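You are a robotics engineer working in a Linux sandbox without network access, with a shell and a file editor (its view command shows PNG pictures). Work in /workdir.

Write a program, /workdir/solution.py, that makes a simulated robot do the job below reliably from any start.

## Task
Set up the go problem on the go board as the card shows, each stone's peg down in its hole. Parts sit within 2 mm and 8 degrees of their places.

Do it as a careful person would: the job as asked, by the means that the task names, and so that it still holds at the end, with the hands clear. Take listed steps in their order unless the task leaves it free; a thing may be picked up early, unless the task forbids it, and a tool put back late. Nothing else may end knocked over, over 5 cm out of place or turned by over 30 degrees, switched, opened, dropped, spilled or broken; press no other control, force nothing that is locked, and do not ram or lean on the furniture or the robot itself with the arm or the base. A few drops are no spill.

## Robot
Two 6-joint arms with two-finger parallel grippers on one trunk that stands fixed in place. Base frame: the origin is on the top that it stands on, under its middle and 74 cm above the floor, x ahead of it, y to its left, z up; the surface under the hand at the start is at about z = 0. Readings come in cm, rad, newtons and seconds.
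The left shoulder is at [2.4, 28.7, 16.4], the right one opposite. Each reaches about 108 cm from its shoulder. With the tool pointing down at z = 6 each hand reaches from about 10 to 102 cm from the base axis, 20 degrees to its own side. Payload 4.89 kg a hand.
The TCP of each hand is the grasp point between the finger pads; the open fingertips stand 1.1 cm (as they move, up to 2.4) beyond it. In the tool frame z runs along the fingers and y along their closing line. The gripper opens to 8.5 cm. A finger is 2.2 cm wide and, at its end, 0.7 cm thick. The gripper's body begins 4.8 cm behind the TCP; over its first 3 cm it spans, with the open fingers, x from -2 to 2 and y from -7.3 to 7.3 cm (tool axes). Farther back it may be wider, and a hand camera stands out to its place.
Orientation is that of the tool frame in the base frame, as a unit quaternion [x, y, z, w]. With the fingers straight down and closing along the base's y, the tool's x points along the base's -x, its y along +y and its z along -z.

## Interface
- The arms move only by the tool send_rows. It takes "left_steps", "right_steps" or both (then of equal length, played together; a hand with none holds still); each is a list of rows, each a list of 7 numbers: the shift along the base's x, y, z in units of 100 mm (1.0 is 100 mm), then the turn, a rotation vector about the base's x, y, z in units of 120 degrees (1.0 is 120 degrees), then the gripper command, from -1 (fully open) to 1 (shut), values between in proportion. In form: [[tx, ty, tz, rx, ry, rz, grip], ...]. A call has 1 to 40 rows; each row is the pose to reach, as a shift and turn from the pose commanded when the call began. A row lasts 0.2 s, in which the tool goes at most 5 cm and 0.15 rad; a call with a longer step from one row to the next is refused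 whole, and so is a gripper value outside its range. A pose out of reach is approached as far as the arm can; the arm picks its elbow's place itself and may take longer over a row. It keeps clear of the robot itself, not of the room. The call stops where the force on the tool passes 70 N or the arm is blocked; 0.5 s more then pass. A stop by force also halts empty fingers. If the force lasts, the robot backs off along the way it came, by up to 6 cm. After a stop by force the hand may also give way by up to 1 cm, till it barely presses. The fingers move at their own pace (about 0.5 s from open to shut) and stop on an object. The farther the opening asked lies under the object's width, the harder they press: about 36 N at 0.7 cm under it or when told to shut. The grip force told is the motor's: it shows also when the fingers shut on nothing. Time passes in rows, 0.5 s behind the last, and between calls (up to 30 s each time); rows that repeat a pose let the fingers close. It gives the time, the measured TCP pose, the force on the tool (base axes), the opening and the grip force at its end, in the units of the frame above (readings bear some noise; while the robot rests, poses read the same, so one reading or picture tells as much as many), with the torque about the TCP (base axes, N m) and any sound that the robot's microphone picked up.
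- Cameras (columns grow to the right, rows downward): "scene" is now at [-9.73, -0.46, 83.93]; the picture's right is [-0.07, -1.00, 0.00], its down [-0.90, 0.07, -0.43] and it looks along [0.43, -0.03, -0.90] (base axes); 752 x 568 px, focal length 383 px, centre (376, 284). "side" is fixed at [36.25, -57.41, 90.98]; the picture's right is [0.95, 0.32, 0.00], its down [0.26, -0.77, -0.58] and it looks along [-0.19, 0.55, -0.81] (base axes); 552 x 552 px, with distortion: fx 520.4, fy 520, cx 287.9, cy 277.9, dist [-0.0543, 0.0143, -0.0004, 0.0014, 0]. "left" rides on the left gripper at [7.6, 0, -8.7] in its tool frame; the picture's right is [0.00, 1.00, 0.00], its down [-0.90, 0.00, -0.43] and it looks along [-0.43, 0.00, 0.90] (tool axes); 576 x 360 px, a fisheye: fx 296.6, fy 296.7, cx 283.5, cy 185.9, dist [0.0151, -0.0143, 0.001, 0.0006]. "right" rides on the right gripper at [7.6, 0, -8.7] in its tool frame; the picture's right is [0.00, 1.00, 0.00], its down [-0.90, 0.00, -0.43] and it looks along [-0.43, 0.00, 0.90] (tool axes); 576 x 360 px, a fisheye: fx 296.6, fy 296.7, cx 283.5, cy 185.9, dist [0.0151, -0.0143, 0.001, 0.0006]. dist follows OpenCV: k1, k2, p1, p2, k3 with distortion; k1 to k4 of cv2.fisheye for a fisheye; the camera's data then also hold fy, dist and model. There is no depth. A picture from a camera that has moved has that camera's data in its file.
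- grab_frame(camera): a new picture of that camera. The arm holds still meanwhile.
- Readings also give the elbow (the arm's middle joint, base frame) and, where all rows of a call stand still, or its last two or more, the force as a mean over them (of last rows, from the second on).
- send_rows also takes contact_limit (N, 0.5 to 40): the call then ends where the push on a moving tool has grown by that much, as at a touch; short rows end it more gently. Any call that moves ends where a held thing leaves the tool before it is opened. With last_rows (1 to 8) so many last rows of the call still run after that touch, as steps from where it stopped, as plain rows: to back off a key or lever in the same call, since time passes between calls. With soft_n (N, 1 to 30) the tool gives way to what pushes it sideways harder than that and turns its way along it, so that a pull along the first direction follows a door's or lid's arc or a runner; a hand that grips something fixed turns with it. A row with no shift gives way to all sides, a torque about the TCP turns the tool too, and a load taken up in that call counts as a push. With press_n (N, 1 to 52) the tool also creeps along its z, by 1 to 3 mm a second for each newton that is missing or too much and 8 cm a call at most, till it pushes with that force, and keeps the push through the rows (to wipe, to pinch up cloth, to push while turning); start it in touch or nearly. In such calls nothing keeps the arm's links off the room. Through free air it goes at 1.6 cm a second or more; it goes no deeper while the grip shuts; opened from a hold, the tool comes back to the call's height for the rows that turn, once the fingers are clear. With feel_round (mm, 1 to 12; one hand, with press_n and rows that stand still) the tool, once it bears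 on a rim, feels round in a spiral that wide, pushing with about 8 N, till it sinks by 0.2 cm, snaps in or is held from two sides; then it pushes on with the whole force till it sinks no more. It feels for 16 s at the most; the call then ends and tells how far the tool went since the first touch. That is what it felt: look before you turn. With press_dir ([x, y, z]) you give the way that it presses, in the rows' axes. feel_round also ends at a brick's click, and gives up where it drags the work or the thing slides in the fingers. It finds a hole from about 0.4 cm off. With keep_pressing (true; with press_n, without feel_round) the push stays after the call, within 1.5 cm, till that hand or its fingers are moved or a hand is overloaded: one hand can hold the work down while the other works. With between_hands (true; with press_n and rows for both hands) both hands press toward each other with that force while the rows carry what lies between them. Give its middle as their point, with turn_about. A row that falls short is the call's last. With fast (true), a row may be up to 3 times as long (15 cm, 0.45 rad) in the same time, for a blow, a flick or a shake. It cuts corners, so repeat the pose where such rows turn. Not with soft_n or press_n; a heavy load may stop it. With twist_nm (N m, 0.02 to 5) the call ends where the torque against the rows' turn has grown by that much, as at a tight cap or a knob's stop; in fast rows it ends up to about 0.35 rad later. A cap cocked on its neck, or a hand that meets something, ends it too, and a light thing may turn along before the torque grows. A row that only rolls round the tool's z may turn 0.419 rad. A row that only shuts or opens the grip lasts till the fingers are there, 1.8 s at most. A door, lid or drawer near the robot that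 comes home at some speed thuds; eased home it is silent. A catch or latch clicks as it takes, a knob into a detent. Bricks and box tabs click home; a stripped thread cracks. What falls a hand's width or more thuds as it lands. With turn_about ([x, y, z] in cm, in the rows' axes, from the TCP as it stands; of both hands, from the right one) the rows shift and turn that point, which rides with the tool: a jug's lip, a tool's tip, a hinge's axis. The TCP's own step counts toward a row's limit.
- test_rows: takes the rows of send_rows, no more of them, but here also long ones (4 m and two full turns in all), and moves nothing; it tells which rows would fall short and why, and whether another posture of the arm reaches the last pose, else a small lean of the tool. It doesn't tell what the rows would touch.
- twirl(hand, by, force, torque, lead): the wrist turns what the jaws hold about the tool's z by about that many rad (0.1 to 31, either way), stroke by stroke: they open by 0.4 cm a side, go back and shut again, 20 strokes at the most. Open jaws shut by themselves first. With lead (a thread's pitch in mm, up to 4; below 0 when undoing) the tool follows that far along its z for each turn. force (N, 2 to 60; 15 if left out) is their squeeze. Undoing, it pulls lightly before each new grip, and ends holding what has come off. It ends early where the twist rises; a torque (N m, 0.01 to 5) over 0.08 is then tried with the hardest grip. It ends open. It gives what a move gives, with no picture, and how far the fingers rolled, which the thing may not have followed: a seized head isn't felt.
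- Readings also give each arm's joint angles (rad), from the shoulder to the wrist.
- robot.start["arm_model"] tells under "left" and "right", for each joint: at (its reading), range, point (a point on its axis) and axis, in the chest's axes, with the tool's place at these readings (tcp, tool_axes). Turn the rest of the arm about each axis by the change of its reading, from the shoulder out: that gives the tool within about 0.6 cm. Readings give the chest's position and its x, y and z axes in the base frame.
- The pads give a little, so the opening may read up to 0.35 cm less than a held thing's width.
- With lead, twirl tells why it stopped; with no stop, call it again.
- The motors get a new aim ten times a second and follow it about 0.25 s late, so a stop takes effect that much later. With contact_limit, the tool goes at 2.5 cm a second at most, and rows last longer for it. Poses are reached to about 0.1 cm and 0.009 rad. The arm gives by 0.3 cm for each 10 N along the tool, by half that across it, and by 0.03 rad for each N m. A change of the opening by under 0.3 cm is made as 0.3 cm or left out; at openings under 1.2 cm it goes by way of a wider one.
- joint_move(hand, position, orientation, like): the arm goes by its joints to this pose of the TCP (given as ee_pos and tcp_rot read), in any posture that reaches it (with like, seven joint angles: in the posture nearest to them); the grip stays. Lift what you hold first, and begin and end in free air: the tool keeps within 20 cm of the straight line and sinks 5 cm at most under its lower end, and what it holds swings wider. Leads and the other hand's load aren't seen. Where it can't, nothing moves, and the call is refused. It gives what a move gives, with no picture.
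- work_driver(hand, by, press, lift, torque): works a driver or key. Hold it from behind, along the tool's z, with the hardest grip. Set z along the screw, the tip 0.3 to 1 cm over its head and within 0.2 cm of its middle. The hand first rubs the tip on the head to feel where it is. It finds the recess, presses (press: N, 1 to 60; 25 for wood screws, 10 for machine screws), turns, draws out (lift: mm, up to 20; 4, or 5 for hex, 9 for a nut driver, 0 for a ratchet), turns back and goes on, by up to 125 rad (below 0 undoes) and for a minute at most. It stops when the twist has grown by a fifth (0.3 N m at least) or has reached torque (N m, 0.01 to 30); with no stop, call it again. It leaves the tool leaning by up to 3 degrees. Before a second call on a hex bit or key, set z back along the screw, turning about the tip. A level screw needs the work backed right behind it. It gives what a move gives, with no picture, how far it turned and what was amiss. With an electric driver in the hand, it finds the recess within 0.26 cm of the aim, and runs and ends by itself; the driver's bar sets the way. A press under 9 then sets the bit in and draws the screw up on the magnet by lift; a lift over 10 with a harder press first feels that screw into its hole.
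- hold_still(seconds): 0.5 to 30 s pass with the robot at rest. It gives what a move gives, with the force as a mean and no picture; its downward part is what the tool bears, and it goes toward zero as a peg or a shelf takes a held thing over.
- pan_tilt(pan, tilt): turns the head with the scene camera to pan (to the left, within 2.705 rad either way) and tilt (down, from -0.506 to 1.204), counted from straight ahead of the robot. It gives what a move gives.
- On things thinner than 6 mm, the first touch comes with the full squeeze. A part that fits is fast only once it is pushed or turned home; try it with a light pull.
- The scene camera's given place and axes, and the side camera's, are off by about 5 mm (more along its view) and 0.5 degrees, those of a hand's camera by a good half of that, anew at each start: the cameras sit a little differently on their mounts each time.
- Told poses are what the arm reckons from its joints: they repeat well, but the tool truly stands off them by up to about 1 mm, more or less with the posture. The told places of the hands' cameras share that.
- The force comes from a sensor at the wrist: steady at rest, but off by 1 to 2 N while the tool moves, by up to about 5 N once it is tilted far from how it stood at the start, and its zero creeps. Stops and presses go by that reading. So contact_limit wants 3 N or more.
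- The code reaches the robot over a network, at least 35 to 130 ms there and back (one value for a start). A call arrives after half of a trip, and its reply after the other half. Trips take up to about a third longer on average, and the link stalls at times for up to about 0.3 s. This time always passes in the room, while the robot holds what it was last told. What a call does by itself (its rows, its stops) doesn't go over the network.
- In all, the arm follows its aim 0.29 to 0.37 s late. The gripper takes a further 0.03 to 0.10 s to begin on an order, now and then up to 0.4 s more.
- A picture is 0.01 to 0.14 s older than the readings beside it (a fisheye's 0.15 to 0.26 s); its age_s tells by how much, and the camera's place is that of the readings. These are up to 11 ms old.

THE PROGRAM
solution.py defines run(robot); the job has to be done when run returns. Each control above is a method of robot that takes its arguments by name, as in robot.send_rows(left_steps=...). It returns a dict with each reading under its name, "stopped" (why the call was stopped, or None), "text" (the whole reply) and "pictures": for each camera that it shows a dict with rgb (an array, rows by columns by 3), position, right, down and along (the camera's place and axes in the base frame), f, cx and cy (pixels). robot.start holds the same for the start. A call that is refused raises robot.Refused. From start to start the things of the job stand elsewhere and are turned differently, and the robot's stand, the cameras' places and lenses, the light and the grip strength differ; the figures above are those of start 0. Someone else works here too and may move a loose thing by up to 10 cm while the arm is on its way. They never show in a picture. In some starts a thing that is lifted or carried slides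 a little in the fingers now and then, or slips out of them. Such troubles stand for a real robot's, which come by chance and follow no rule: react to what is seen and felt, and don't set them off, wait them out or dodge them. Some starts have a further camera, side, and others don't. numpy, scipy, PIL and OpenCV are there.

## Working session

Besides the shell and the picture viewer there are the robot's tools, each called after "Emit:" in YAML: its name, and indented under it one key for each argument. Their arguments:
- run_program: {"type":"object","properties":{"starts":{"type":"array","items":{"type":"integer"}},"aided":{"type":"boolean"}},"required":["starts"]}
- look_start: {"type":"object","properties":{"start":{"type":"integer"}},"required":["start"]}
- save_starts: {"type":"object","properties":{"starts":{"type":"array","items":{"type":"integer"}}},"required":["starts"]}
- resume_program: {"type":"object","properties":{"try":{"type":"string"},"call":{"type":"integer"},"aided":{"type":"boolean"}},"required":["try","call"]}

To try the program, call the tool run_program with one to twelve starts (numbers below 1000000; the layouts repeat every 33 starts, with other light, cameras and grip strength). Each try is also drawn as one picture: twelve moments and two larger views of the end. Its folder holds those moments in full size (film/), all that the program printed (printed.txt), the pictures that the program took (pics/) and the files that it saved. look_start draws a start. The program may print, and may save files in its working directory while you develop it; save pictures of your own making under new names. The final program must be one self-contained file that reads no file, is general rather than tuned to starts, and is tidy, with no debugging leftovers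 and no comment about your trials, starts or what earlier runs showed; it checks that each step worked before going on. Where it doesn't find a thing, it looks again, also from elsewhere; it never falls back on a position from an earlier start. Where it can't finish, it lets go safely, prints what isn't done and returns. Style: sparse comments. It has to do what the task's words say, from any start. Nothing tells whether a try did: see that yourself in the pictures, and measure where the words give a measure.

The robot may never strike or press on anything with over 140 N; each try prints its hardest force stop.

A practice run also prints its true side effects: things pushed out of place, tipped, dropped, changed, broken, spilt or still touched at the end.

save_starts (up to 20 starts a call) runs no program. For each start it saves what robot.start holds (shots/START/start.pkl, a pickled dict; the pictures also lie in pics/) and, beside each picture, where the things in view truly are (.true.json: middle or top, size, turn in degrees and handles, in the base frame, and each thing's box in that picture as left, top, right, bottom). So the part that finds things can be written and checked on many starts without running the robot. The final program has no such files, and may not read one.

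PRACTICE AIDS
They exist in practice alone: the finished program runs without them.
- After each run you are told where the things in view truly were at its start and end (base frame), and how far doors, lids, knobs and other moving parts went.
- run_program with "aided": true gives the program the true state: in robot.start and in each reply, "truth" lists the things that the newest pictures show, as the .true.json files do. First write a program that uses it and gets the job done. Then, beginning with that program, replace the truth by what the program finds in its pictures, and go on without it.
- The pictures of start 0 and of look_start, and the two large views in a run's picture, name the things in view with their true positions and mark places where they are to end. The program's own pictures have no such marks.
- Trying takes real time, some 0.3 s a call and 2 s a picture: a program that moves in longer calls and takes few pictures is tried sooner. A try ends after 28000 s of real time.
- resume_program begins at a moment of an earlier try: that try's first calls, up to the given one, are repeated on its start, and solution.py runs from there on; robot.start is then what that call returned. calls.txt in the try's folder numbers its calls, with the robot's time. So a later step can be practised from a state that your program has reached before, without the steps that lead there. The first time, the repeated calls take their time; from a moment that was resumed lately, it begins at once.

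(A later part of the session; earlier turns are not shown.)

```bash
cd /workdir; cat > summ.py <<'E'
import json,pickle,numpy as np
for s in range(33):
    d=pickle.load(open(f'shots/{s}/start.pkl','rb'))
    T={}
    th=[]
    import glob
    for f in sorted(glob.glob(f'shots/{s}/pics/*.true.json')):
        for t in json.load(open(f))['things']:
            k=(t['name'],tuple(t['centre']))
            T[k]=t
    print('==',s,list(d['pictures']),d['left_ee_pos'],d['right_ee_pos'],d['head pan, tilt'],d['chest position'], d['pictures']['scene']['position'], d['pictures']['scene']['f'],d['pictures']['left']['f'])
    for k,t in sorted(T.items()):
        print('  ',t['name'],t['centre'],t['size'],t['yaw'],t['tilt'],t['foot_top_z'],{a:b for a,b in t.items() if a not in('name','centre','size','yaw','tilt','foot_top_z','box')})
E
python3 summ.py | head -230
```

```text
== 0 ['scene', 'right', 'left', 'side'] [54.08, 14.91, 35.03] [56.7, -24.95, 28.32] [-0.073, 1.126] [-0.01, 0.0, 16.4] [-9.73 -0.46 83.93] 383.1 296.6
   black go stone [16.7, 26.1, 1.1] [2.1, 2.1, 2.1] -7.0 0 [0.0, 2.1] {}
   black go stone [24.7, 39.3, 1.1] [2.1, 2.1, 2.1] -167.0 0 [0.0, 2.1] {}
   black go stone [25.0, 25.2, 1.1] [2.1, 2.1, 2.1] 91.0 0 [0.0, 2.1] {}
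   black go stone [27.5, 16.6, 1.1] [2.1, 2.1, 2.1] 142.0 0 [0.0, 2.1] {}
   black go stone [33.5, 17.6, 1.1] [2.1, 2.1, 2.1] -110.0 0 [0.0, 2.1] {}
   go board [33.7, -1.7, 1.4] [27.8, 27.8, 2.8] -90.0 0 [0.0, 2.8] {}
   go problem card [60.4, -1.2, 13.3] [42.0, 19.3, 26.5] -91.0 0 [0.0, 26.5] {}
   stone rack [25.5, -26.0, 1.2] [15.0, 10.0, 2.4] -90.0 0 [0.0, 2.4] {}
   stone rack [31.2, 32.3, 1.2] [15.0, 10.0, 2.4] -89.0 0 [0.0, 2.4] {}
   white go stone [14.8, -22.8, 1.1] [2.1, 2.1, 2.1] 104.0 0 [0.0, 2.1] {}
   white go stone [16.5, 5.9, 1.1] [2.1, 2.1, 2.1] -83.0 0 [0.0, 2.1] {}
   white go stone [20.5, -36.8, 1.1] [2.1, 2.1, 2.1] -147.0 0 [0.0, 2.1] {}
   white go stone [24.5, -37.4, 1.1] [2.1, 2.1, 2.1] -167.0 0 [0.0, 2.1] {}
   white go stone [36.2, -23.3, 1.1] [2.1, 2.1, 2.1] -111.0 0 [0.0, 2.1] {}
== 1 ['scene', 'right', 'left', 'side'] [56.1, 1.0, 33.46] [48.66, -42.29, 25.67] [-0.155, 1.175] [0.0, 0.03, 16.39] [-10.15  -0.91  83.64] 345.7 296.6
   black go stone [16.9, 32.1, 1.1] [2.1, 2.1, 2.1] 34.0 0 [0.0, 2.1] {}
   black go stone [33.2, 14.5, 1.1] [2.1, 2.1, 2.1] 101.0 0 [0.0, 2.1] {}
   black go stone [33.2, 31.4, 1.1] [2.1, 2.1, 2.1] 8.0 0 [0.0, 2.1] {}
   black go stone [38.0, 14.4, 1.1] [2.1, 2.1, 2.1] 77.0 0 [0.0, 2.1] {}
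   black go stone [39.2, 20.9, 1.1] [2.1, 2.1, 2.1] 33.0 0 [0.0, 2.1] {}
   go board [23.9, -3.6, 1.4] [27.8, 27.8, 2.8] -87.0 0 [0.0, 2.8] {}
   go problem card [58.9, -2.9, 13.3] [42.0, 19.3, 26.5] -85.0 0 [0.0, 26.5] {}
   stone rack [24.6, -28.7, 1.2] [15.0, 10.0, 2.4] -95.0 0 [0.0, 2.4] {}
   white go stone [14.2, -31.7, 1.1] [2.1, 2.1, 2.1] 165.0 0 [0.0, 2.1] {}
   white go stone [18.6, -26.5, 1.1] [2.1, 2.1, 2.1] -18.0 0 [0.0, 2.1] {}
   white go stone [32.1, -24.3, 1.1] [2.1, 2.1, 2.1] 178.0 0 [0.0, 2.1] {}
   white go stone [35.1, -34.7, 1.1] [2.1, 2.1, 2.1] 54.0 0 [0.0, 2.1] {}
   white go stone [37.3, -28.3, 1.1] [2.1, 2.1, 2.1] 66.0 0 [0.0, 2.1] {}
== 2 ['scene', 'right', 'left', 'side'] [64.49, 29.38, 32.64] [55.62, -26.07, 28.0] [0.183, 1.047] [0.01, 0.01, 16.43] [-9.28  1.25 84.44] 327.3 296.6
   black go stone [15.8, 33.7, 1.1] [2.1, 2.1, 2.1] -47.0 0 [0.0, 2.1] {}
   black go stone [30.0, 44.4, 1.1] [2.1, 2.1, 2.1] 46.0 0 [0.0, 2.1] {}
   black go stone [30.2, 22.5, 1.1] [2.1, 2.1, 2.1] 82.0 0 [0.0, 2.1] {}
   black go stone [32.5, 33.7, 1.1] [2.1, 2.1, 2.1] 175.0 0 [0.0, 2.1] {}
   black go stone [38.6, 29.7, 1.1] [2.1, 2.1, 2.1] 122.0 0 [0.0, 2.1] {}
   go board [32.4, 4.8, 1.4] [27.8, 27.8, 2.8] -94.0 0 [0.0, 2.8] {}
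   go problem card [59.8, 13.5, 13.3] [42.0, 19.3, 26.5] -90.0 0 [0.0, 26.5] {}
   stone rack [25.5, -21.0, 1.2] [15.0, 10.0, 2.4] -90.0 0 [0.0, 2.4] {}
   white go stone [14.1, -7.8, 1.1] [2.1, 2.1, 2.1] -103.0 0 [0.0, 2.1] {}
   white go stone [16.7, -25.3, 1.1] [2.1, 2.1, 2.1] 18.0 0 [0.0, 2.1] {}
   white go stone [19.1, -30.9, 1.1] [2.1, 2.1, 2.1] 151.0 0 [0.0, 2.1] {}
   white go stone [33.4, -27.9, 1.1] [2.1, 2.1, 2.1] 35.0 0 [0.0, 2.1] {}
   white go stone [35.2, -16.3, 1.1] [2.1, 2.1, 2.1] -160.0 0 [0.0, 2.1] {}
== 3 ['scene', 'right', 'left', 'side'] [47.36, -2.95, 28.98] [52.09, -60.28, 33.54] [0.01, 1.133] [-0.0, 0.01, 16.4] [-9.770e+00  7.000e-02  8.389e+01] 388.8 296.6
   black go stone [13.5, 6.6, 1.1] [2.1, 2.1, 2.1] -167.0 0 [0.0, 2.1] {}
   black go stone [15.0, 31.7, 1.1] [2.1, 2.1, 2.1] 10.0 0 [0.0, 2.1] {}
   black go stone [16.7, 2.2, 1.1] [2.1, 2.1, 2.1] 109.0 0 [0.0, 2.1] {}
   black go stone [23.4, 33.0, 1.1] [2.1, 2.1, 2.1] 149.0 0 [0.0, 2.1] {}
   black go stone [33.4, 33.1, 1.1] [2.1, 2.1, 2.1] 121.0 0 [0.0, 2.1] {}
   go board [33.4, -5.0, 1.4] [27.8, 27.8, 2.8] -90.0 0 [0.0, 2.8] {}
   go problem card [60.3, -6.2, 13.3] [42.0, 19.3, 26.5] -91.0 0 [0.0, 26.5] {}
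   stone rack [25.5, 21.0, 1.2] [15.0, 10.0, 2.4] -90.0 0 [0.0, 2.4] {}
   white go stone [15.3, -21.9, 1.1] [2.1, 2.1, 2.1] 28.0 0 [0.0, 2.1] {}
   white go stone [17.0, -26.7, 1.1] [2.1, 2.1, 2.1] 153.0 0 [0.0, 2.1] {}
   white go stone [23.0, -21.9, 1.1] [2.1, 2.1, 2.1] -169.0 0 [0.0, 2.1] {}
   white go stone [25.9, -40.2, 1.1] [2.1, 2.1, 2.1] -116.0 0 [0.0, 2.1] {}
   white go stone [32.3, -32.2, 1.1] [2.1, 2.1, 2.1] 124.0 0 [0.0, 2.1] {}
== 4 ['scene', 'right', 'left', 'side'] [39.9, 82.5, 31.88] [53.97, -15.3, 28.23] [0.038, 1.133] [0.02, -0.01, 16.42] [-9.77  0.25 83.89] 293.4 296.6
   black go stone [16.0, 25.8, 1.1] [2.1, 2.1, 2.1] -4.0 0 [0.0, 2.1] {}
   black go stone [18.2, 38.5, 1.1] [2.1, 2.1, 2.1] 14.0 0 [0.0, 2.1] {}
   black go stone [20.7, 42.7, 1.1] [2.1, 2.1, 2.1] 117.0 0 [0.0, 2.1] {}
   black go stone [29.0, 43.4, 1.1] [2.1, 2.1, 2.1] -113.0 0 [0.0, 2.1] {}
   black go stone [36.2, 30.7, 1.1] [2.1, 2.1, 2.1] -54.0 0 [0.0, 2.1] {}
   go board [31.8, 4.1, 1.4] [27.8, 27.8, 2.8] -95.0 0 [0.0, 2.8] {}
   go problem card [59.8, -4.9, 13.3] [42.0, 19.3, 26.5] -92.0 0 [0.0, 26.5] {}
   stone rack [25.5, -21.0, 1.2] [15.0, 10.0, 2.4] -90.0 0 [0.0, 2.4] {}
   white go stone [13.4, -8.4, 1.1] [2.1, 2.1, 2.1] 20.0 0 [0.0, 2.1] {}
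   white go stone [14.5, -24.7, 1.1] [2.1, 2.1, 2.1] -117.0 0 [0.0, 2.1] {}
   white go stone [16.2, -29.5, 1.1] [2.1, 2.1, 2.1] -151.0 0 [0.0, 2.1] {}
   white go stone [25.2, -34.2, 1.1] [2.1, 2.1, 2.1] 119.0 0 [0.0, 2.1] {}
   white go stone [38.7, -15.3, 1.1] [2.1, 2.1, 2.1] 12.0 0 [0.0, 2.1] {}
== 5 ['scene', 'right', 'left', 'side'] [64.09, 9.16, 28.58] [49.07, -36.18, 31.5] [0.0, 1.129] [0.01, 0.01, 16.38] [-9.74  0.   83.91] 308.6 296.6
   black go stone [14.9, 14.4, 1.1] [2.1, 2.1, 2.1] 90.0 0 [0.0, 2.1] {}
   black go stone [16.3, 20.0, 1.1] [2.1, 2.1, 2.1] -133.0 0 [0.0, 2.1] {}
   black go stone [16.6, 1.4, 1.1] [2.1, 2.1, 2.1] -149.0 0 [0.0, 2.1] {}
   black go stone [28.7, 33.6, 1.1] [2.1, 2.1, 2.1] -71.0 0 [0.0, 2.1] {}
   black go stone [35.7, 11.1, 1.1] [2.1, 2.1, 2.1] -102.0 0 [0.0, 2.1] {}
   go board [34.8, -6.2, 1.4] [27.8, 27.8, 2.8] -88.0 0 [0.0, 2.8] {}
   go problem card [60.4, -5.0, 13.3] [42.0, 19.3, 26.5] -90.0 0 [0.0, 26.5] {}
   stone rack [25.5, -31.0, 1.2] [15.0, 10.0, 2.4] -90.0 0 [0.0, 2.4] {}
   stone rack [32.1, 20.1, 1.2] [15.0, 10.0, 2.4] -92.0 0 [0.0, 2.4] {}
   white go stone [14.4, -30.4, 1.1] [2.1, 2.1, 2.1] -158.0 0 [0.0, 2.1] {}
   white go stone [15.6, -9.0, 1.1] [2.1, 2.1, 2.1] 161.0 0 [0.0, 2.1] {}
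   white go stone [15.7, -17.6, 1.1] [2.1, 2.1, 2.1] -80.0 0 [0.0, 2.1] {}
   white go stone [23.0, -44.0, 1.1] [2.1, 2.1, 2.1] -118.0 0 [0.0, 2.1] {}
   white go stone [33.9, -27.0, 1.1] [2.1, 2.1, 2.1] -151.0 0 [0.0, 2.1] {}
== 6 ['scene', 'right', 'left', 'side'] [54.28, 27.85, 27.72] [50.33, -24.78, 35.42] [0.182, 1.122] [0.0, 0.02, 16.38] [-9.79  1.14 83.96] 336.5 296.6
   black go stone [14.9, 32.6, 1.1] [2.1, 2.1, 2.1] -59.0 0 [0.0, 2.1] {}
   black go stone [22.7, 45.1, 1.1] [2.1, 2.1, 2.1] -58.0 0 [0.0, 2.1] {}
   black go stone [32.2, 33.6, 1.1] [2.1, 2.1, 2.1] 9.0 0 [0.0, 2.1] {}
   black go stone [36.3, 36.9, 1.1] [2.1, 2.1, 2.1] -164.0 0 [0.0, 2.1] {}
   black go stone [39.3, 25.7, 1.1] [2.1, 2.1, 2.1] -43.0 0 [0.0, 2.1] {}
   go board [32.4, 5.7, 1.4] [27.8, 27.8, 2.8] 83.0 0 [0.0, 2.8] {}
   go problem card [60.3, 6.1, 13.3] [42.0, 19.3, 26.5] -89.0 0 [0.0, 26.5] {}
   stone rack [25.5, -21.0, 1.2] [15.0, 10.0, 2.4] -90.0 0 [0.0, 2.4] {}
   stone rack [25.5, 31.0, 1.2] [15.0, 10.0, 2.4] -90.0 0 [0.0, 2.4] {}
   white go stone [17.5, -14.8, 1.1] [2.1, 2.1, 2.1] 97.0 0 [0.0, 2.1] {}
   white go stone [20.5, -34.1, 1.1] [2.1, 2.1, 2.1] 58.0 0 [0.0, 2.1] {}
   white go stone [27.3, -33.4, 1.1] [2.1, 2.1, 2.1] -88.0 0 [0.0, 2.1] {}
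   white go stone [31.4, -14.5, 0.8] [2.1, 2.1, 2.1] -172.0 49 [-0.9, 2.6] {}
   white go stone [32.4, -21.7, 1.1] [2.1, 2.1, 2.1] -172.0 0 [0.0, 2.1] {}
== 7 ['scene', 'right', 'left', 'side'] [54.84, 11.99, 32.83] [54.75, -38.39, 26.19] [0.026, 1.121] [0.01, -0.01, 16.4] [-9.68  0.16 83.97] 304.9 296.6
   black go stone [14.6, 33.6, 1.1] [2.1, 2.1, 2.1] -32.0 0 [0.0, 2.1] {}
   black go stone [16.2, 3.9, 1.1] [2.1, 2.1, 2.1] 101.0 0 [0.0, 2.1] {}
   black go stone [21.2, 36.8, 1.1] [2.1, 2.1, 2.1] 31.0 0 [0.0, 2.1] {}
   black go stone [27.4, 22.7, 1.1] [2.1, 2.1, 2.1] 148.0 0 [0.0, 2.1] {}
   black go stone [39.9, 39.5, 1.1] [2.1, 2.1, 2.1] -22.0 0 [0.0, 2.1] {}
   go board [33.4, 0.0, 1.4] [27.8, 27.8, 2.8] -90.0 0 [0.0, 2.8] {}
   go problem card [59.7, -2.3, 13.3] [42.0, 19.3, 26.5] -91.0 0 [0.0, 26.5] {}
   stone rack [25.5, -26.0, 1.2] [15.0, 10.0, 2.4] -90.0 0 [0.0, 2.4] {}
   stone rack [33.8, 31.1, 1.2] [15.0, 10.0, 2.4] -95.0 0 [0.0, 2.4] {}
   white go stone [16.0, -33.7, 1.1] [2.1, 2.1, 2.1] 66.0 0 [0.0, 2.1] {}
   white go stone [28.8, -38.8, 1.1] [2.1, 2.1, 2.1] -48.0 0 [0.0, 2.1] {}
   white go stone [30.1, -16.7, 1.1] [2.1, 2.1, 2.1] -27.0 0 [0.0, 2.1] {}
   white go stone [32.2, -33.4, 1.1] [2.1, 2.1, 2.1] 68.0 0 [0.0, 2.1] {}
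   white go stone [37.5, -23.1, 1.1] [2.1, 2.1, 2.1] 78.0 0 [0.0, 2.1] {}
== 8 ['scene', 'right', 'left', 'side'] [60.84, 9.79, 25.07] [55.22, -32.91, 34.46] [-0.093, 1.169] [0.0, 0.02, 16.4] [-10.07  -0.55  83.67] 389.3 296.6
   black go stone [11.4, 15.9, 1.1] [2.1, 2.1, 2.1] -46.0 0 [0.0, 2.1] {}
   black go stone [12.7, 21.0, 1.1] [2.1, 2.1, 2.1] -24.0 0 [0.0, 2.1] {}
   black go stone [19.5, 33.9, 1.1] [2.1, 2.1, 2.1] -12.0 0 [0.0, 2.1] {}
   black go stone [26.3, 31.2, 1.1] [2.1, 2.1, 2.1] -82.0 0 [0.0, 2.1] {}
   black go stone [28.7, 27.3, 1.1] [2.1, 2.1, 2.1] -109.0 0 [0.0, 2.1] {}
   go board [26.3, -4.5, 1.4] [27.8, 27.8, 2.8] -91.0 0 [0.0, 2.8] {}
   go problem card [52.9, -2.8, 13.3] [42.0, 19.3, 26.5] -87.0 0 [0.0, 26.5] {}
   white go stone [8.5, -18.8, 1.1] [2.1, 2.1, 2.1] 150.0 0 [0.0, 2.1] {}
   white go stone [8.9, -9.3, 1.1] [2.1, 2.1, 2.1] -88.0 0 [0.0, 2.1] {}
   white go stone [28.9, -39.0, 1.1] [2.1, 2.1, 2.1] -75.0 0 [0.0, 2.1] {}
   white go stone [29.4, -31.9, 1.1] [2.1, 2.1, 2.1] 119.0 0 [0.0, 2.1] {}
   white go stone [30.4, -25.8, 1.1] [2.1, 2.1, 2.1] 27.0 0 [0.0, 2.1] {}
== 9 ['scene', 'right', 'left', 'side'] [54.51, 13.26, 33.35] [68.14, -37.72, 26.61] [-0.347, 0.974] [0.0, 0.02, 16.4] [-9.12 -2.49 84.97] 295.0 296.6
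   black go stone [16.2, 8.7, 1.1] [2.1, 2.1, 2.1] 9.0 0 [0.0, 2.1] {}
   black go stone [16.9, 30.7, 1.1] [2.1, 2.1, 2.1] -110.0 0 [0.0, 2.1] {}
   black go stone [19.7, 14.1, 1.1] [2.1, 2.1, 2.1] -92.0 0 [0.0, 2.1] {}
   black go stone [30.6, 25.8, 0.8] [2.1, 2.1, 2.1] -106.0 49 [-1.0, 2.6] {}
   black go stone [32.5, 29.6, 1.1] [2.1, 2.1, 2.1] 150.0 0 [0.0, 2.1] {}
   go board [35.1, -5.0, 1.4] [27.8, 27.8, 2.8] -90.0 0 [0.0, 2.8] {}
   go problem card [60.6, -6.7, 13.3] [42.0, 19.3, 26.5] -90.0 0 [0.0, 26.5] {}
   stone rack [24.5, 23.2, 1.2] [15.0, 10.0, 2.4] -84.0 0 [0.0, 2.4] {}
   white go stone [14.0, -13.9, 1.1] [2.1, 2.1, 2.1] 173.0 0 [0.0, 2.1] {}
   white go stone [14.2, 1.3, 1.1] [2.1, 2.1, 2.1] 149.0 0 [0.0, 2.1] {}
   white go stone [14.7, -33.8, 1.1] [2.1, 2.1, 2.1] -56.0 0 [0.0, 2.1] {}
   white go stone [15.9, -27.7, 1.1] [2.1, 2.1, 2.1] 32.0 0 [0.0, 2.1] {}
   white go stone [33.8, -25.1, 1.1] [2.1, 2.1, 2.1] 30.0 0 [0.0, 2.1] {}
== 10 ['scene', 'right', 'left', 'side'] [51.57, 22.11, 32.35] [63.17, -30.38, 33.99] [0.155, 1.134] [0.01, -0.0, 16.38] [-9.85  0.97 83.88] 332.0 296.6
   black go stone [15.3, 17.2, 1.1] [2.1, 2.1, 2.1] 109.0 0 [0.0, 2.1] {}
   black go stone [26.2, 22.7, 1.1] [2.1, 2.1, 2.1] 99.0 180 [0.0, 2.1] {}
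   black go stone [27.7, 45.2, 1.1] [2.1, 2.1, 2.1] 8.0 0 [0.0, 2.1] {}
   black go stone [31.1, 28.5, 1.1] [2.1, 2.1, 2.1] -30.0 0 [0.0, 2.1] {}
   black go stone [37.6, 38.6, 1.1] [2.1, 2.1, 2.1] -137.0 0 [0.0, 2.1] {}
   go board [34.0, 4.6, 1.4] [27.8, 27.8, 2.8] -87.0 0 [0.0, 2.8] {}
   go problem card [60.4, 5.0, 13.3] [42.0, 19.3, 26.5] -90.0 0 [0.0, 26.5] {}
   stone rack [25.2, 32.9, 1.2] [15.0, 10.0, 2.4] -95.0 0 [0.0, 2.4] {}
   white go stone [13.7, -15.1, 1.1] [2.1, 2.1, 2.1] -72.0 0 [0.0, 2.1] {}
   white go stone [16.0, -7.8, 1.1] [2.1, 2.1, 2.1] 103.0 0 [0.0, 2.1] {}
   white go stone [16.3, -2.4, 1.1] [2.1, 2.1, 2.1] -117.0 0 [0.0, 2.1] {}
   white go stone [34.2, -20.0, 1.1] [2.1, 2.1, 2.1] 105.0 0 [0.0, 2.1] {}
   white go stone [37.1, -24.9, 1.1] [2.1, 2.1, 2.1] 179.0 0 [0.0, 2.1] {}
== 11 ['scene', 'right', 'left', 'side'] [60.15, 48.3, 34.75] [55.6, -7.55, 26.49] [0.07, 1.119] [-0.02, 0.02, 16.42] [-9.68  0.44 83.97] 333.2 296.6
   black go stone [19.5, 44.2, 1.1] [2.1, 2.1, 2.1] 168.0 0 [0.0, 2.1] {}
   black go stone [28.9, 32.9, 1.1] [2.1, 2.1, 2.1] -113.0 0 [0.0, 2.1] {}
   black go stone [31.3, 40.3, 1.1] [2.1, 2.1, 2.1] -157.0 0 [0.0, 2.1] {}
   black go stone [37.0, 38.4, 1.1] [2.1, 2.1, 2.1] -51.0 0 [0.0, 2.1] {}
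   black go stone [39.7, 27.2, 1.1] [2.1, 2.1, 2.1] -73.0 0 [0.0, 2.1] {}
   go board [33.5, 7.1, 1.4] [27.8, 27.8, 2.8] -86.0 0 [0.0, 2.8] {}
   go problem card [60.4, 5.0, 13.3] [42.0, 19.3, 26.5] -90.0 0 [0.0, 26.5] {}
   white go stone [15.9, -11.2, 1.1] [2.1, 2.1, 2.1] 131.0 0 [0.0, 2.1] {}
   white go stone [21.5, -13.9, 1.1] [2.1, 2.1, 2.1] 114.0 0 [0.0, 2.1] {}
   white go stone [22.7, -35.1, 1.1] [2.1, 2.1, 2.1] -22.0 0 [0.0, 2.1] {}
   white go stone [33.2, -17.7, 1.1] [2.1, 2.1, 2.1] -148.0 0 [0.0, 2.1] {}
   white go stone [33.7, -29.4, 1.1] [2.1, 2.1, 2.1] 98.0 0 [0.0, 2.1] {}
== 12 ['scene', 'right', 'left', 'side'] [41.15, 82.29, 32.96] [60.89, -20.33, 26.01] [-0.054, 1.079] [-0.0, 0.01, 16.4] [-9.39 -0.35 84.23] 391.0 296.6
   black go stone [22.1, 42.0, 1.1] [2.1, 2.1, 2.1] 25.0 0 [0.0, 2.1] {}
   black go stone [27.3, 34.0, 1.1] [2.1, 2.1, 2.1] 145.0 0 [0.0, 2.1] {}
   black go stone [29.4, 43.3, 1.1] [2.1, 2.1, 2.1] 131.0 0 [0.0, 2.1] {}
   black go stone [33.5, 31.0, 1.1] [2.1, 2.1, 2.1] -107.0 0 [0.0, 2.1] {}
   black go stone [35.3, 40.6, 1.1] [2.1, 2.1, 2.1] 116.0 0 [0.0, 2.1] {}
   go board [34.5, 4.6, 1.4] [27.8, 27.8, 2.8] -93.0 0 [0.0, 2.8] {}
   go problem card [60.4, 5.0, 13.3] [42.0, 19.3, 26.5] -90.0 0 [0.0, 26.5] {}
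   stone rack [24.5, -21.1, 1.2] [15.0, 10.0, 2.4] -84.0 0 [0.0, 2.4] {}
   white go stone [13.8, -18.2, 1.1] [2.1, 2.1, 2.1] -106.0 0 [0.0, 2.1] {}
   white go stone [18.3, -20.3, 1.1] [2.1, 2.1, 2.1] 103.0 0 [0.0, 2.1] {}
   white go stone [23.4, -33.5, 1.1] [2.1, 2.1, 2.1] -129.0 0 [0.0, 2.1] {}
   white go stone [29.6, -29.8, 1.1] [2.1, 2.1, 2.1] -151.0 0 [0.0, 2.1] {}
   white go stone [34.3, -21.8, 1.1] [2.1, 2.1, 2.1] -93.0 0 [0.0, 2.1] {}
== 13 ['scene', 'right', 'left', 'side'] [46.78, -8.27, 31.7] [35.35, -50.2, 28.36] [-0.257, 1.103] [-0.01, -0.01, 16.43] [-9.77 -1.63 84.07] 355.3 296.6
   black go stone [14.3, -7.4, 1.1] [2.1, 2.1, 2.1] 119.0 0 [0.0, 2.1] {}
   black go stone [14.3, 14.6, 1.1] [2.1, 2.1, 2.1] -45.0 0 [0.0, 2.1] {}
   black go stone [17.0, 9.0, 1.1] [2.1, 2.1, 2.1] 180.0 0 [0.0, 2.1] {}
   black go stone [23.3, 24.2, 1.1] [2.1, 2.1, 2.1] 115.0 0 [0.0, 2.1] {}
   black go stone [28.6, 2.5, 1.1] [2.1, 2.1, 2.1] -145.0 0 [0.0, 2.1] {}
   go board [33.7, -16.4, 1.4] [27.8, 27.8, 2.8] -85.0 0 [0.0, 2.8] {}
   go problem card [60.4, -15.0, 13.3] [42.0, 19.3, 26.5] -90.0 0 [0.0, 26.5] {}
   stone rack [25.5, -41.0, 1.2] [15.0, 10.0, 2.4] -90.0 0 [0.0, 2.4] {}
   stone rack [35.5, 8.5, 1.2] [15.0, 10.0, 2.4] -92.0 0 [0.0, 2.4] {}
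   white go stone [13.2, -14.4, 1.1] [2.1, 2.1, 2.1] -95.0 0 [0.0, 2.1] {}
   white go stone [13.8, -22.4, 1.1] [2.1, 2.1, 2.1] 129.0 0 [0.0, 2.1] {}
   white go stone [19.9, -50.6, 1.1] [2.1, 2.1, 2.1] 69.0 0 [0.0, 2.1] {}
   white go stone [23.8, -55.8, 1.1] [2.1, 2.1, 2.1] -100.0 0 [0.0, 2.1] {}
   white go stone [27.6, -50.7, 1.1] [2.1, 2.1, 2.1] -50.0 0 [0.0, 2.1] {}
== 14 ['scene', 'right', 'left', 'side'] [52.99, 18.5, 25.99] [58.74, -29.47, 34.86] [0.028, 1.094] [-0.0, -0.01, 16.42] [-9.49  0.19 84.13] 300.0 296.6
   black go stone [13.3, 25.8, 1.1] [2.1, 2.1, 2.1] 60.0 0 [0.0, 2.1] {}
   black go stone [14.4, 12.4, 1.1] [2.1, 2.1, 2.1] -44.0 0 [0.0, 2.1] {}
   black go stone [15.8, 2.3, 1.1] [2.1, 2.1, 2.1] -50.0 0 [0.0, 2.1] {}
   black go stone [24.2, 42.0, 1.1] [2.1, 2.1, 2.1] -147.0 0 [0.0, 2.1] {}
   black go stone [33.1, 23.7, 1.1] [2.1, 2.1, 2.1] 104.0 0 [0.0, 2.1] {}
   go board [33.4, 5.0, 1.4] [27.8, 27.8, 2.8] -90.0 0 [0.0, 2.8] {}
   go problem card [59.4, 6.2, 13.3] [42.0, 19.3, 26.5] -89.0 0 [0.0, 26.5] {}
   stone rack [25.5, 31.0, 1.2] [15.0, 10.0, 2.4] -90.0 0 [0.0, 2.4] {}
   stone rack [31.9, -25.3, 1.2] [15.0, 10.0, 2.4] -99.0 0 [0.0, 2.4] {}
   white go stone [13.2, -3.5, 1.1] [2.1, 2.1, 2.1] -44.0 0 [0.0, 2.1] {}
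   white go stone [22.6, -31.9, 1.1] [2.1, 2.1, 2.1] -109.0 0 [0.0, 2.1] {}
   white go stone [26.8, -16.2, 1.0] [2.1, 2.1, 2.1] 66.0 90 [-0.4, 2.5] {}
   white go stone [37.4, -33.4, 1.0] [2.1, 2.1, 2.1] 84.0 90 [-0.2, 2.3] {}
   white go stone [38.3, -12.8, 1.1] [2.1, 2.1, 2.1] 42.0 0 [0.0, 2.1] {}
== 15 ['scene', 'right', 'left', 'side'] [52.28, 20.43, 25.75] [53.12, -17.94, 32.15] [-0.059, 1.126] [-0.0, -0.0, 16.4] [-9.72 -0.37 83.94] 373.2 296.6
   black go stone [13.0, 20.0, 1.1] [2.1, 2.1, 2.1] -121.0 0 [0.0, 2.1] {}
   black go stone [25.7, 21.2, 1.0] [2.1, 2.1, 2.1] 10.0 90 [-0.4, 2.5] {}
   black go stone [33.8, 29.1, 1.1] [2.1, 2.1, 2.1] 71.0 0 [0.0, 2.1] {}
   black go stone [36.8, 33.0, 1.1] [2.1, 2.1, 2.1] 14.0 0 [0.0, 2.1] {}
   black go stone [37.6, 22.7, 1.1] [2.1, 2.1, 2.1] -123.0 0 [0.0, 2.1] {}
   go board [33.4, 4.5, 1.4] [27.8, 27.8, 2.8] -89.0 0 [0.0, 2.8] {}
   go problem card [59.3, 2.5, 13.3] [42.0, 19.3, 26.5] -90.0 0 [0.0, 26.5] {}
   stone rack [24.1, 34.9, 1.2] [15.0, 10.0, 2.4] -77.0 0 [0.0, 2.4] {}
   stone rack [26.6, -24.8, 1.2] [15.0, 10.0, 2.4] -93.0 0 [0.0, 2.4] {}
   white go stone [14.4, -25.4, 1.1] [2.1, 2.1, 2.1] -143.0 0 [0.0, 2.1] {}
   white go stone [15.1, -5.8, 1.1] [2.1, 2.1, 2.1] 114.0 0 [0.0, 2.1] {}
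   white go stone [18.2, -14.0, 1.1] [2.1, 2.1, 2.1] 45.0 0 [0.0, 2.1] {}
   white go stone [30.3, -10.4, 0.8] [2.1, 2.1, 2.1] 6.0 49 [-1.0, 2.6] {}
   white go stone [36.2, -14.9, 1.1] [2.1, 2.1, 2.1] -173.0 0 [0.0, 2.1] {}
== 16 ['scene', 'right', 'left', 'side'] [41.47, 62.88, 30.36] [56.8, -24.09, 26.7] [0.155, 1.124] [-0.0, 0.0, 16.42] [-9.77  0.98 83.95] 334.0 296.6Traceback (most recent call last):
  File "/workdir/summ.py", line 11, in <module>
    print('==',s,list(d['pictures']),d['left_ee_pos'],d['right_ee_pos'],d['head pan, tilt'],d['chest position'], d['pictures']['scene']['position'], d['pictures']['scene']['f'],d['pictures']['left']['f'])
    ~~~~~^^^^^^^^^^^^^^^^^^^^^^^^^^^^^^^^^^^^^^^^^^^^^^^^^^^^^^^^^^^^^^^^^^^^^^^^^^^^^^^^^^^^^^^^^^^^^^^^^^^^^^^^^^^^^^^^^^^^^^^^^^^^^^^^^^^^^^^^^^^^^^^^^^^^^^^^^^^^^^^^^^^^^^^^^^^^^^^^^^^^^^^^^^^^^^^^^^^
BrokenPipeError: [Errno 32] Broken pipe
```

```bash
cd /workdir; cat > mont.py <<'E'
import cv2,numpy as np,pickle,sys
def mont(ims,cols):
    h=max(i.shape[0] for i in ims);w=max(i.shape[1] for i in ims)
    rows=(len(ims)+cols-1)//cols
    M=np.zeros((rows*h,cols*w,3),np.uint8)
    for k,i in enumerate(ims):
        if i.ndim==2:i=np.dstack([i]*3)
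        M[k//cols*h:k//cols*h+i.shape[0],k%cols*w:k%cols*w+i.shape[1]]=i
    return M
if __name__=='__main__':
    for b in range(0,33,6):
        ims=[]
        for s in range(b,min(33,b+6)):
            d=pickle.load(open(f'shots/{s}/start.pkl','rb'))
            im=d['pictures']['scene']['rgb'][:,:,::-1].copy()
            cv2.putText(im,str(s),(5,25),0,1,(0,0,255),2)
            ims.append(im)
        cv2.imwrite(f'/tmp/m{b}.png',mont(ims,3))
E
python3 mont.py
```

```text
(no output)
```

```bash
cd /workdir; cat > summ2.py <<'E'
import json,pickle,numpy as np,glob
for s in range(33):
    d=pickle.load(open(f'shots/{s}/start.pkl','rb'))
    T={}
    for f in sorted(glob.glob(f'shots/{s}/pics/*.true.json')):
        for t in json.load(open(f))['things']:
            k=(t['name'],tuple(t['centre']))
            T[k]=t
    o=f"{s} {'S' if 'side' in d['pictures'] else '-'} L{np.round(d['left_ee_pos']).astype(int)} R{np.round(d['right_ee_pos']).astype(int)} "
    nb=sum(k[0].startswith('black') for k in T);nw=sum(k[0].startswith('white') for k in T)
    o+=f'{nb}b{nw}w '
    for k,t in sorted(T.items()):
        if 'go stone' in t['name']:
            if t['tilt'] or t['centre'][2]>1.2: o+=f" [{t['name'][0]}{t['centre']} t{t['tilt']}]"
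        else: o+=f" {t['name'].split()[-1]}({t['centre'][0]:.0f},{t['centre'][1]:.0f},{t['yaw']:.0f})"
    st=np.array([t['centre'] for k,t in T.items() if 'go stone' in k[0]])
    D=np.linalg.norm(st[:,None,:2]-st[None,:,:2],axis=2)+np.eye(len(st))*99
    o+=f' mind {D.min():.1f} x {st[:,0].min()}..{st[:,0].max()} y {st[:,1].min()}..{st[:,1].max()}'
    print(o)
E
python3 summ2.py
```

```text
0 S L[54 15 35] R[ 57 -25  28] 5b5w  board(34,-2,-90) card(60,-1,-91) rack(26,-26,-90) rack(31,32,-89) mind 4.0 x 14.8..36.2 y -37.4..39.3
1 S L[56  1 33] R[ 49 -42  26] 5b5w  board(24,-4,-87) card(59,-3,-85) rack(25,-29,-95) mind 4.8 x 14.2..39.2 y -34.7..32.1
2 S L[64 29 33] R[ 56 -26  28] 5b5w  board(32,5,-94) card(60,14,-90) rack(26,-21,-90) mind 6.1 x 14.1..38.6 y -30.9..44.4
3 S L[47 -3 29] R[ 52 -60  34] 5b5w  board(33,-5,-90) card(60,-6,-91) rack(26,21,-90) mind 5.1 x 13.5..33.4 y -40.2..33.1
4 S L[40 82 32] R[ 54 -15  28] 5b5w  board(32,4,-95) card(60,-5,-92) rack(26,-21,-90) mind 4.9 x 13.4..38.7 y -34.2..43.4
5 S L[64  9 29] R[ 49 -36  32] 5b5w  board(35,-6,-88) card(60,-5,-90) rack(26,-31,-90) rack(32,20,-92) mind 5.8 x 14.4..35.7 y -44.0..33.6
6 S L[54 28 28] R[ 50 -25  35] 5b5w  board(32,6,83) card(60,6,-89) rack(26,-21,-90) rack(26,31,-90) [w[31.4, -14.5, 0.8] t49] mind 5.3 x 14.9..39.3 y -34.1..45.1
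7 S L[55 12 33] R[ 55 -38  26] 5b5w  board(33,0,-90) card(60,-2,-91) rack(26,-26,-90) rack(34,31,-95) mind 6.4 x 14.6..39.9 y -38.8..39.5
8 S L[61 10 25] R[ 55 -33  34] 5b5w  board(26,-4,-91) card(53,-3,-87) mind 4.6 x 8.5..30.4 y -39.0..33.9
9 S L[55 13 33] R[ 68 -38  27] 5b5w  [b[30.6, 25.8, 0.8] t49] board(35,-5,-90) card(61,-7,-90) rack(24,23,-84) mind 4.2 x 14.0..33.8 y -33.8..30.7
10 S L[52 22 32] R[ 63 -30  34] 5b5w  [b[26.2, 22.7, 1.1] t180] board(34,5,-87) card(60,5,-90) rack(25,33,-95) mind 5.4 x 13.7..37.6 y -24.9..45.2
11 S L[60 48 35] R[56 -8 26] 5b5w  board(34,7,-86) card(60,5,-90) mind 6.0 x 15.9..39.7 y -35.1..44.2
12 S L[41 82 33] R[ 61 -20  26] 5b5w  board(34,5,-93) card(60,5,-90) rack(24,-21,-84) mind 5.0 x 13.8..35.3 y -33.5..43.3
13 S L[47 -8 32] R[ 35 -50  28] 5b5w  board(34,-16,-85) card(60,-15,-90) rack(26,-41,-90) rack(36,8,-92) mind 6.2 x 13.2..28.6 y -55.8..24.2
14 S L[53 18 26] R[ 59 -29  35] 5b5w  board(33,5,-90) card(59,6,-89) rack(26,31,-90) rack(32,-25,-99) [w[26.8, -16.2, 1.0] t90] [w[37.4, -33.4, 1.0] t90] mind 6.4 x 13.2..38.3 y -33.4..42.0
15 S L[52 20 26] R[ 53 -18  32] 5b5w  [b[25.7, 21.2, 1.0] t90] board(33,4,-89) card(59,2,-90) rack(24,35,-77) rack(27,-25,-93) [w[30.3, -10.4, 0.8] t49] mind 4.9 x 13.0..37.6 y -25.4..33.0
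16 S L[41 63 30] R[ 57 -24  27] 5b5w  [b[32.1, 28.7, 1.0] t90] board(33,6,-94) card(60,1,-90) rack(26,-21,-90) mind 5.8 x 14.0..35.9 y -33.2..42.9
17 S L[56  2 35] R[ 49 -35  25] 5b5w  board(34,-4,-88) card(60,-9,-89) rack(27,-30,-91) mind 6.6 x 13.1..38.1 y -38.9..34.4
18 S L[56  4 33] R[ 63 -46  34] 5b5w  board(29,-4,-89) card(56,-9,-89) mind 9.3 x 15.5..39.9 y -43.6..32.1
19 S L[52 21 29] R[ 52 -20  30] 5b5w  board(26,4,-89) card(56,-1,-100) rack(26,-21,-90) rack(26,31,-90) [w[23.9, -29.4, 0.8] t49] mind 5.5 x 14.9..38.0 y -29.4..39.2
20 S L[55 11 26] R[ 50 -39  28] 5b5w  board(35,-7,-90) card(60,-5,-90) rack(26,-31,-90) rack(26,21,-90) mind 7.0 x 14.7..39.7 y -43.2..27.8
21 S L[63 30 26] R[ 63 -30  32] 5b5w  [b[14.8, 26.2, 1.1] t180] board(34,6,-88) card(60,5,-90) rack(32,-22,-108) [w[35.6, -30.1, 0.8] t49] mind 5.9 x 14.5..36.5 y -32.5..42.5
22 S L[55 11 32] R[ 54 -43  29] 5b5w  [b[7.1, 15.8, 1.0] t90] board(35,-6,-90) card(61,2,-90) rack(27,-30,-80) mind 7.0 x 7.1..40.0 y -44.0..31.4
23 S L[53 17 34] R[ 49 -27  29] 5b5w  board(28,5,-90) card(55,5,-91) rack(26,-22,-87) [w[28.7, -26.8, 2.6] t0] mind 7.3 x 9.3..31.9 y -34.1..41.5
24 S L[56  5 32] R[ 51 -49  27] 5b5w  board(33,-1,-92) card(60,-0,-90) rack(26,-26,-90) mind 4.4 x 13.1..35.9 y -36.4..35.5
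25 S L[61 37 32] R[55 -9 26] 4b5w  board(28,0,-90) card(55,-4,-89) mind 7.5 x 8.6..29.5 y -36.5..40.2
26 S L[59 21 35] R[ 58 -40  26] 5b5w  board(35,-6,-91) card(60,-5,-90) rack(24,-34,-92) [w[30.6, -26.7, 0.8] t49] mind 6.2 x 15.9..38.3 y -32.2..33.7
27 S L[56  7 29] R[ 60 -42  31] 5b5w  board(27,-0,-103) card(56,-11,-85) rack(26,26,-90) mind 5.1 x 14.7..39.4 y -36.6..38.7
28 S L[61 30 33] R[ 59 -20  32] 5b5w  [b[15.5, 32.9, 0.8] t49] board(34,6,-85) card(60,5,-90) rack(29,32,-94) mind 3.4 x 13.7..37.4 y -32.6..36.0
29 S L[44 49 31] R[ 31 -72  34] 5b5w  board(26,-5,-94) mind 3.9 x 14.6..32.8 y -44.8..34.8
30 S L[47  2 27] R[ 56 -41  34] 5b5w  board(34,-4,-90) card(60,-5,-90) rack(27,-30,-89) [w[15.6, -33.6, 0.8] t49] mind 5.4 x 15.6..37.3 y -43.3..33.4
31 S L[62 28 26] R[ 57 -18  29] 5b5w  [b[27.7, 22.1, 1.0] t90] board(34,6,-91) card(60,12,-90) rack(26,31,-90) rack(26,-19,-91) mind 5.7 x 15.8..36.9 y -30.5..41.2
32 S L[58 26 25] R[ 60 -21  34] 5b5w  [b[33.2, 31.0, 1.1] t180] board(23,4,174) card(57,11,-90) rack(25,31,-94) mind 4.5 x 13.7..38.2 y -32.2..37.6
```

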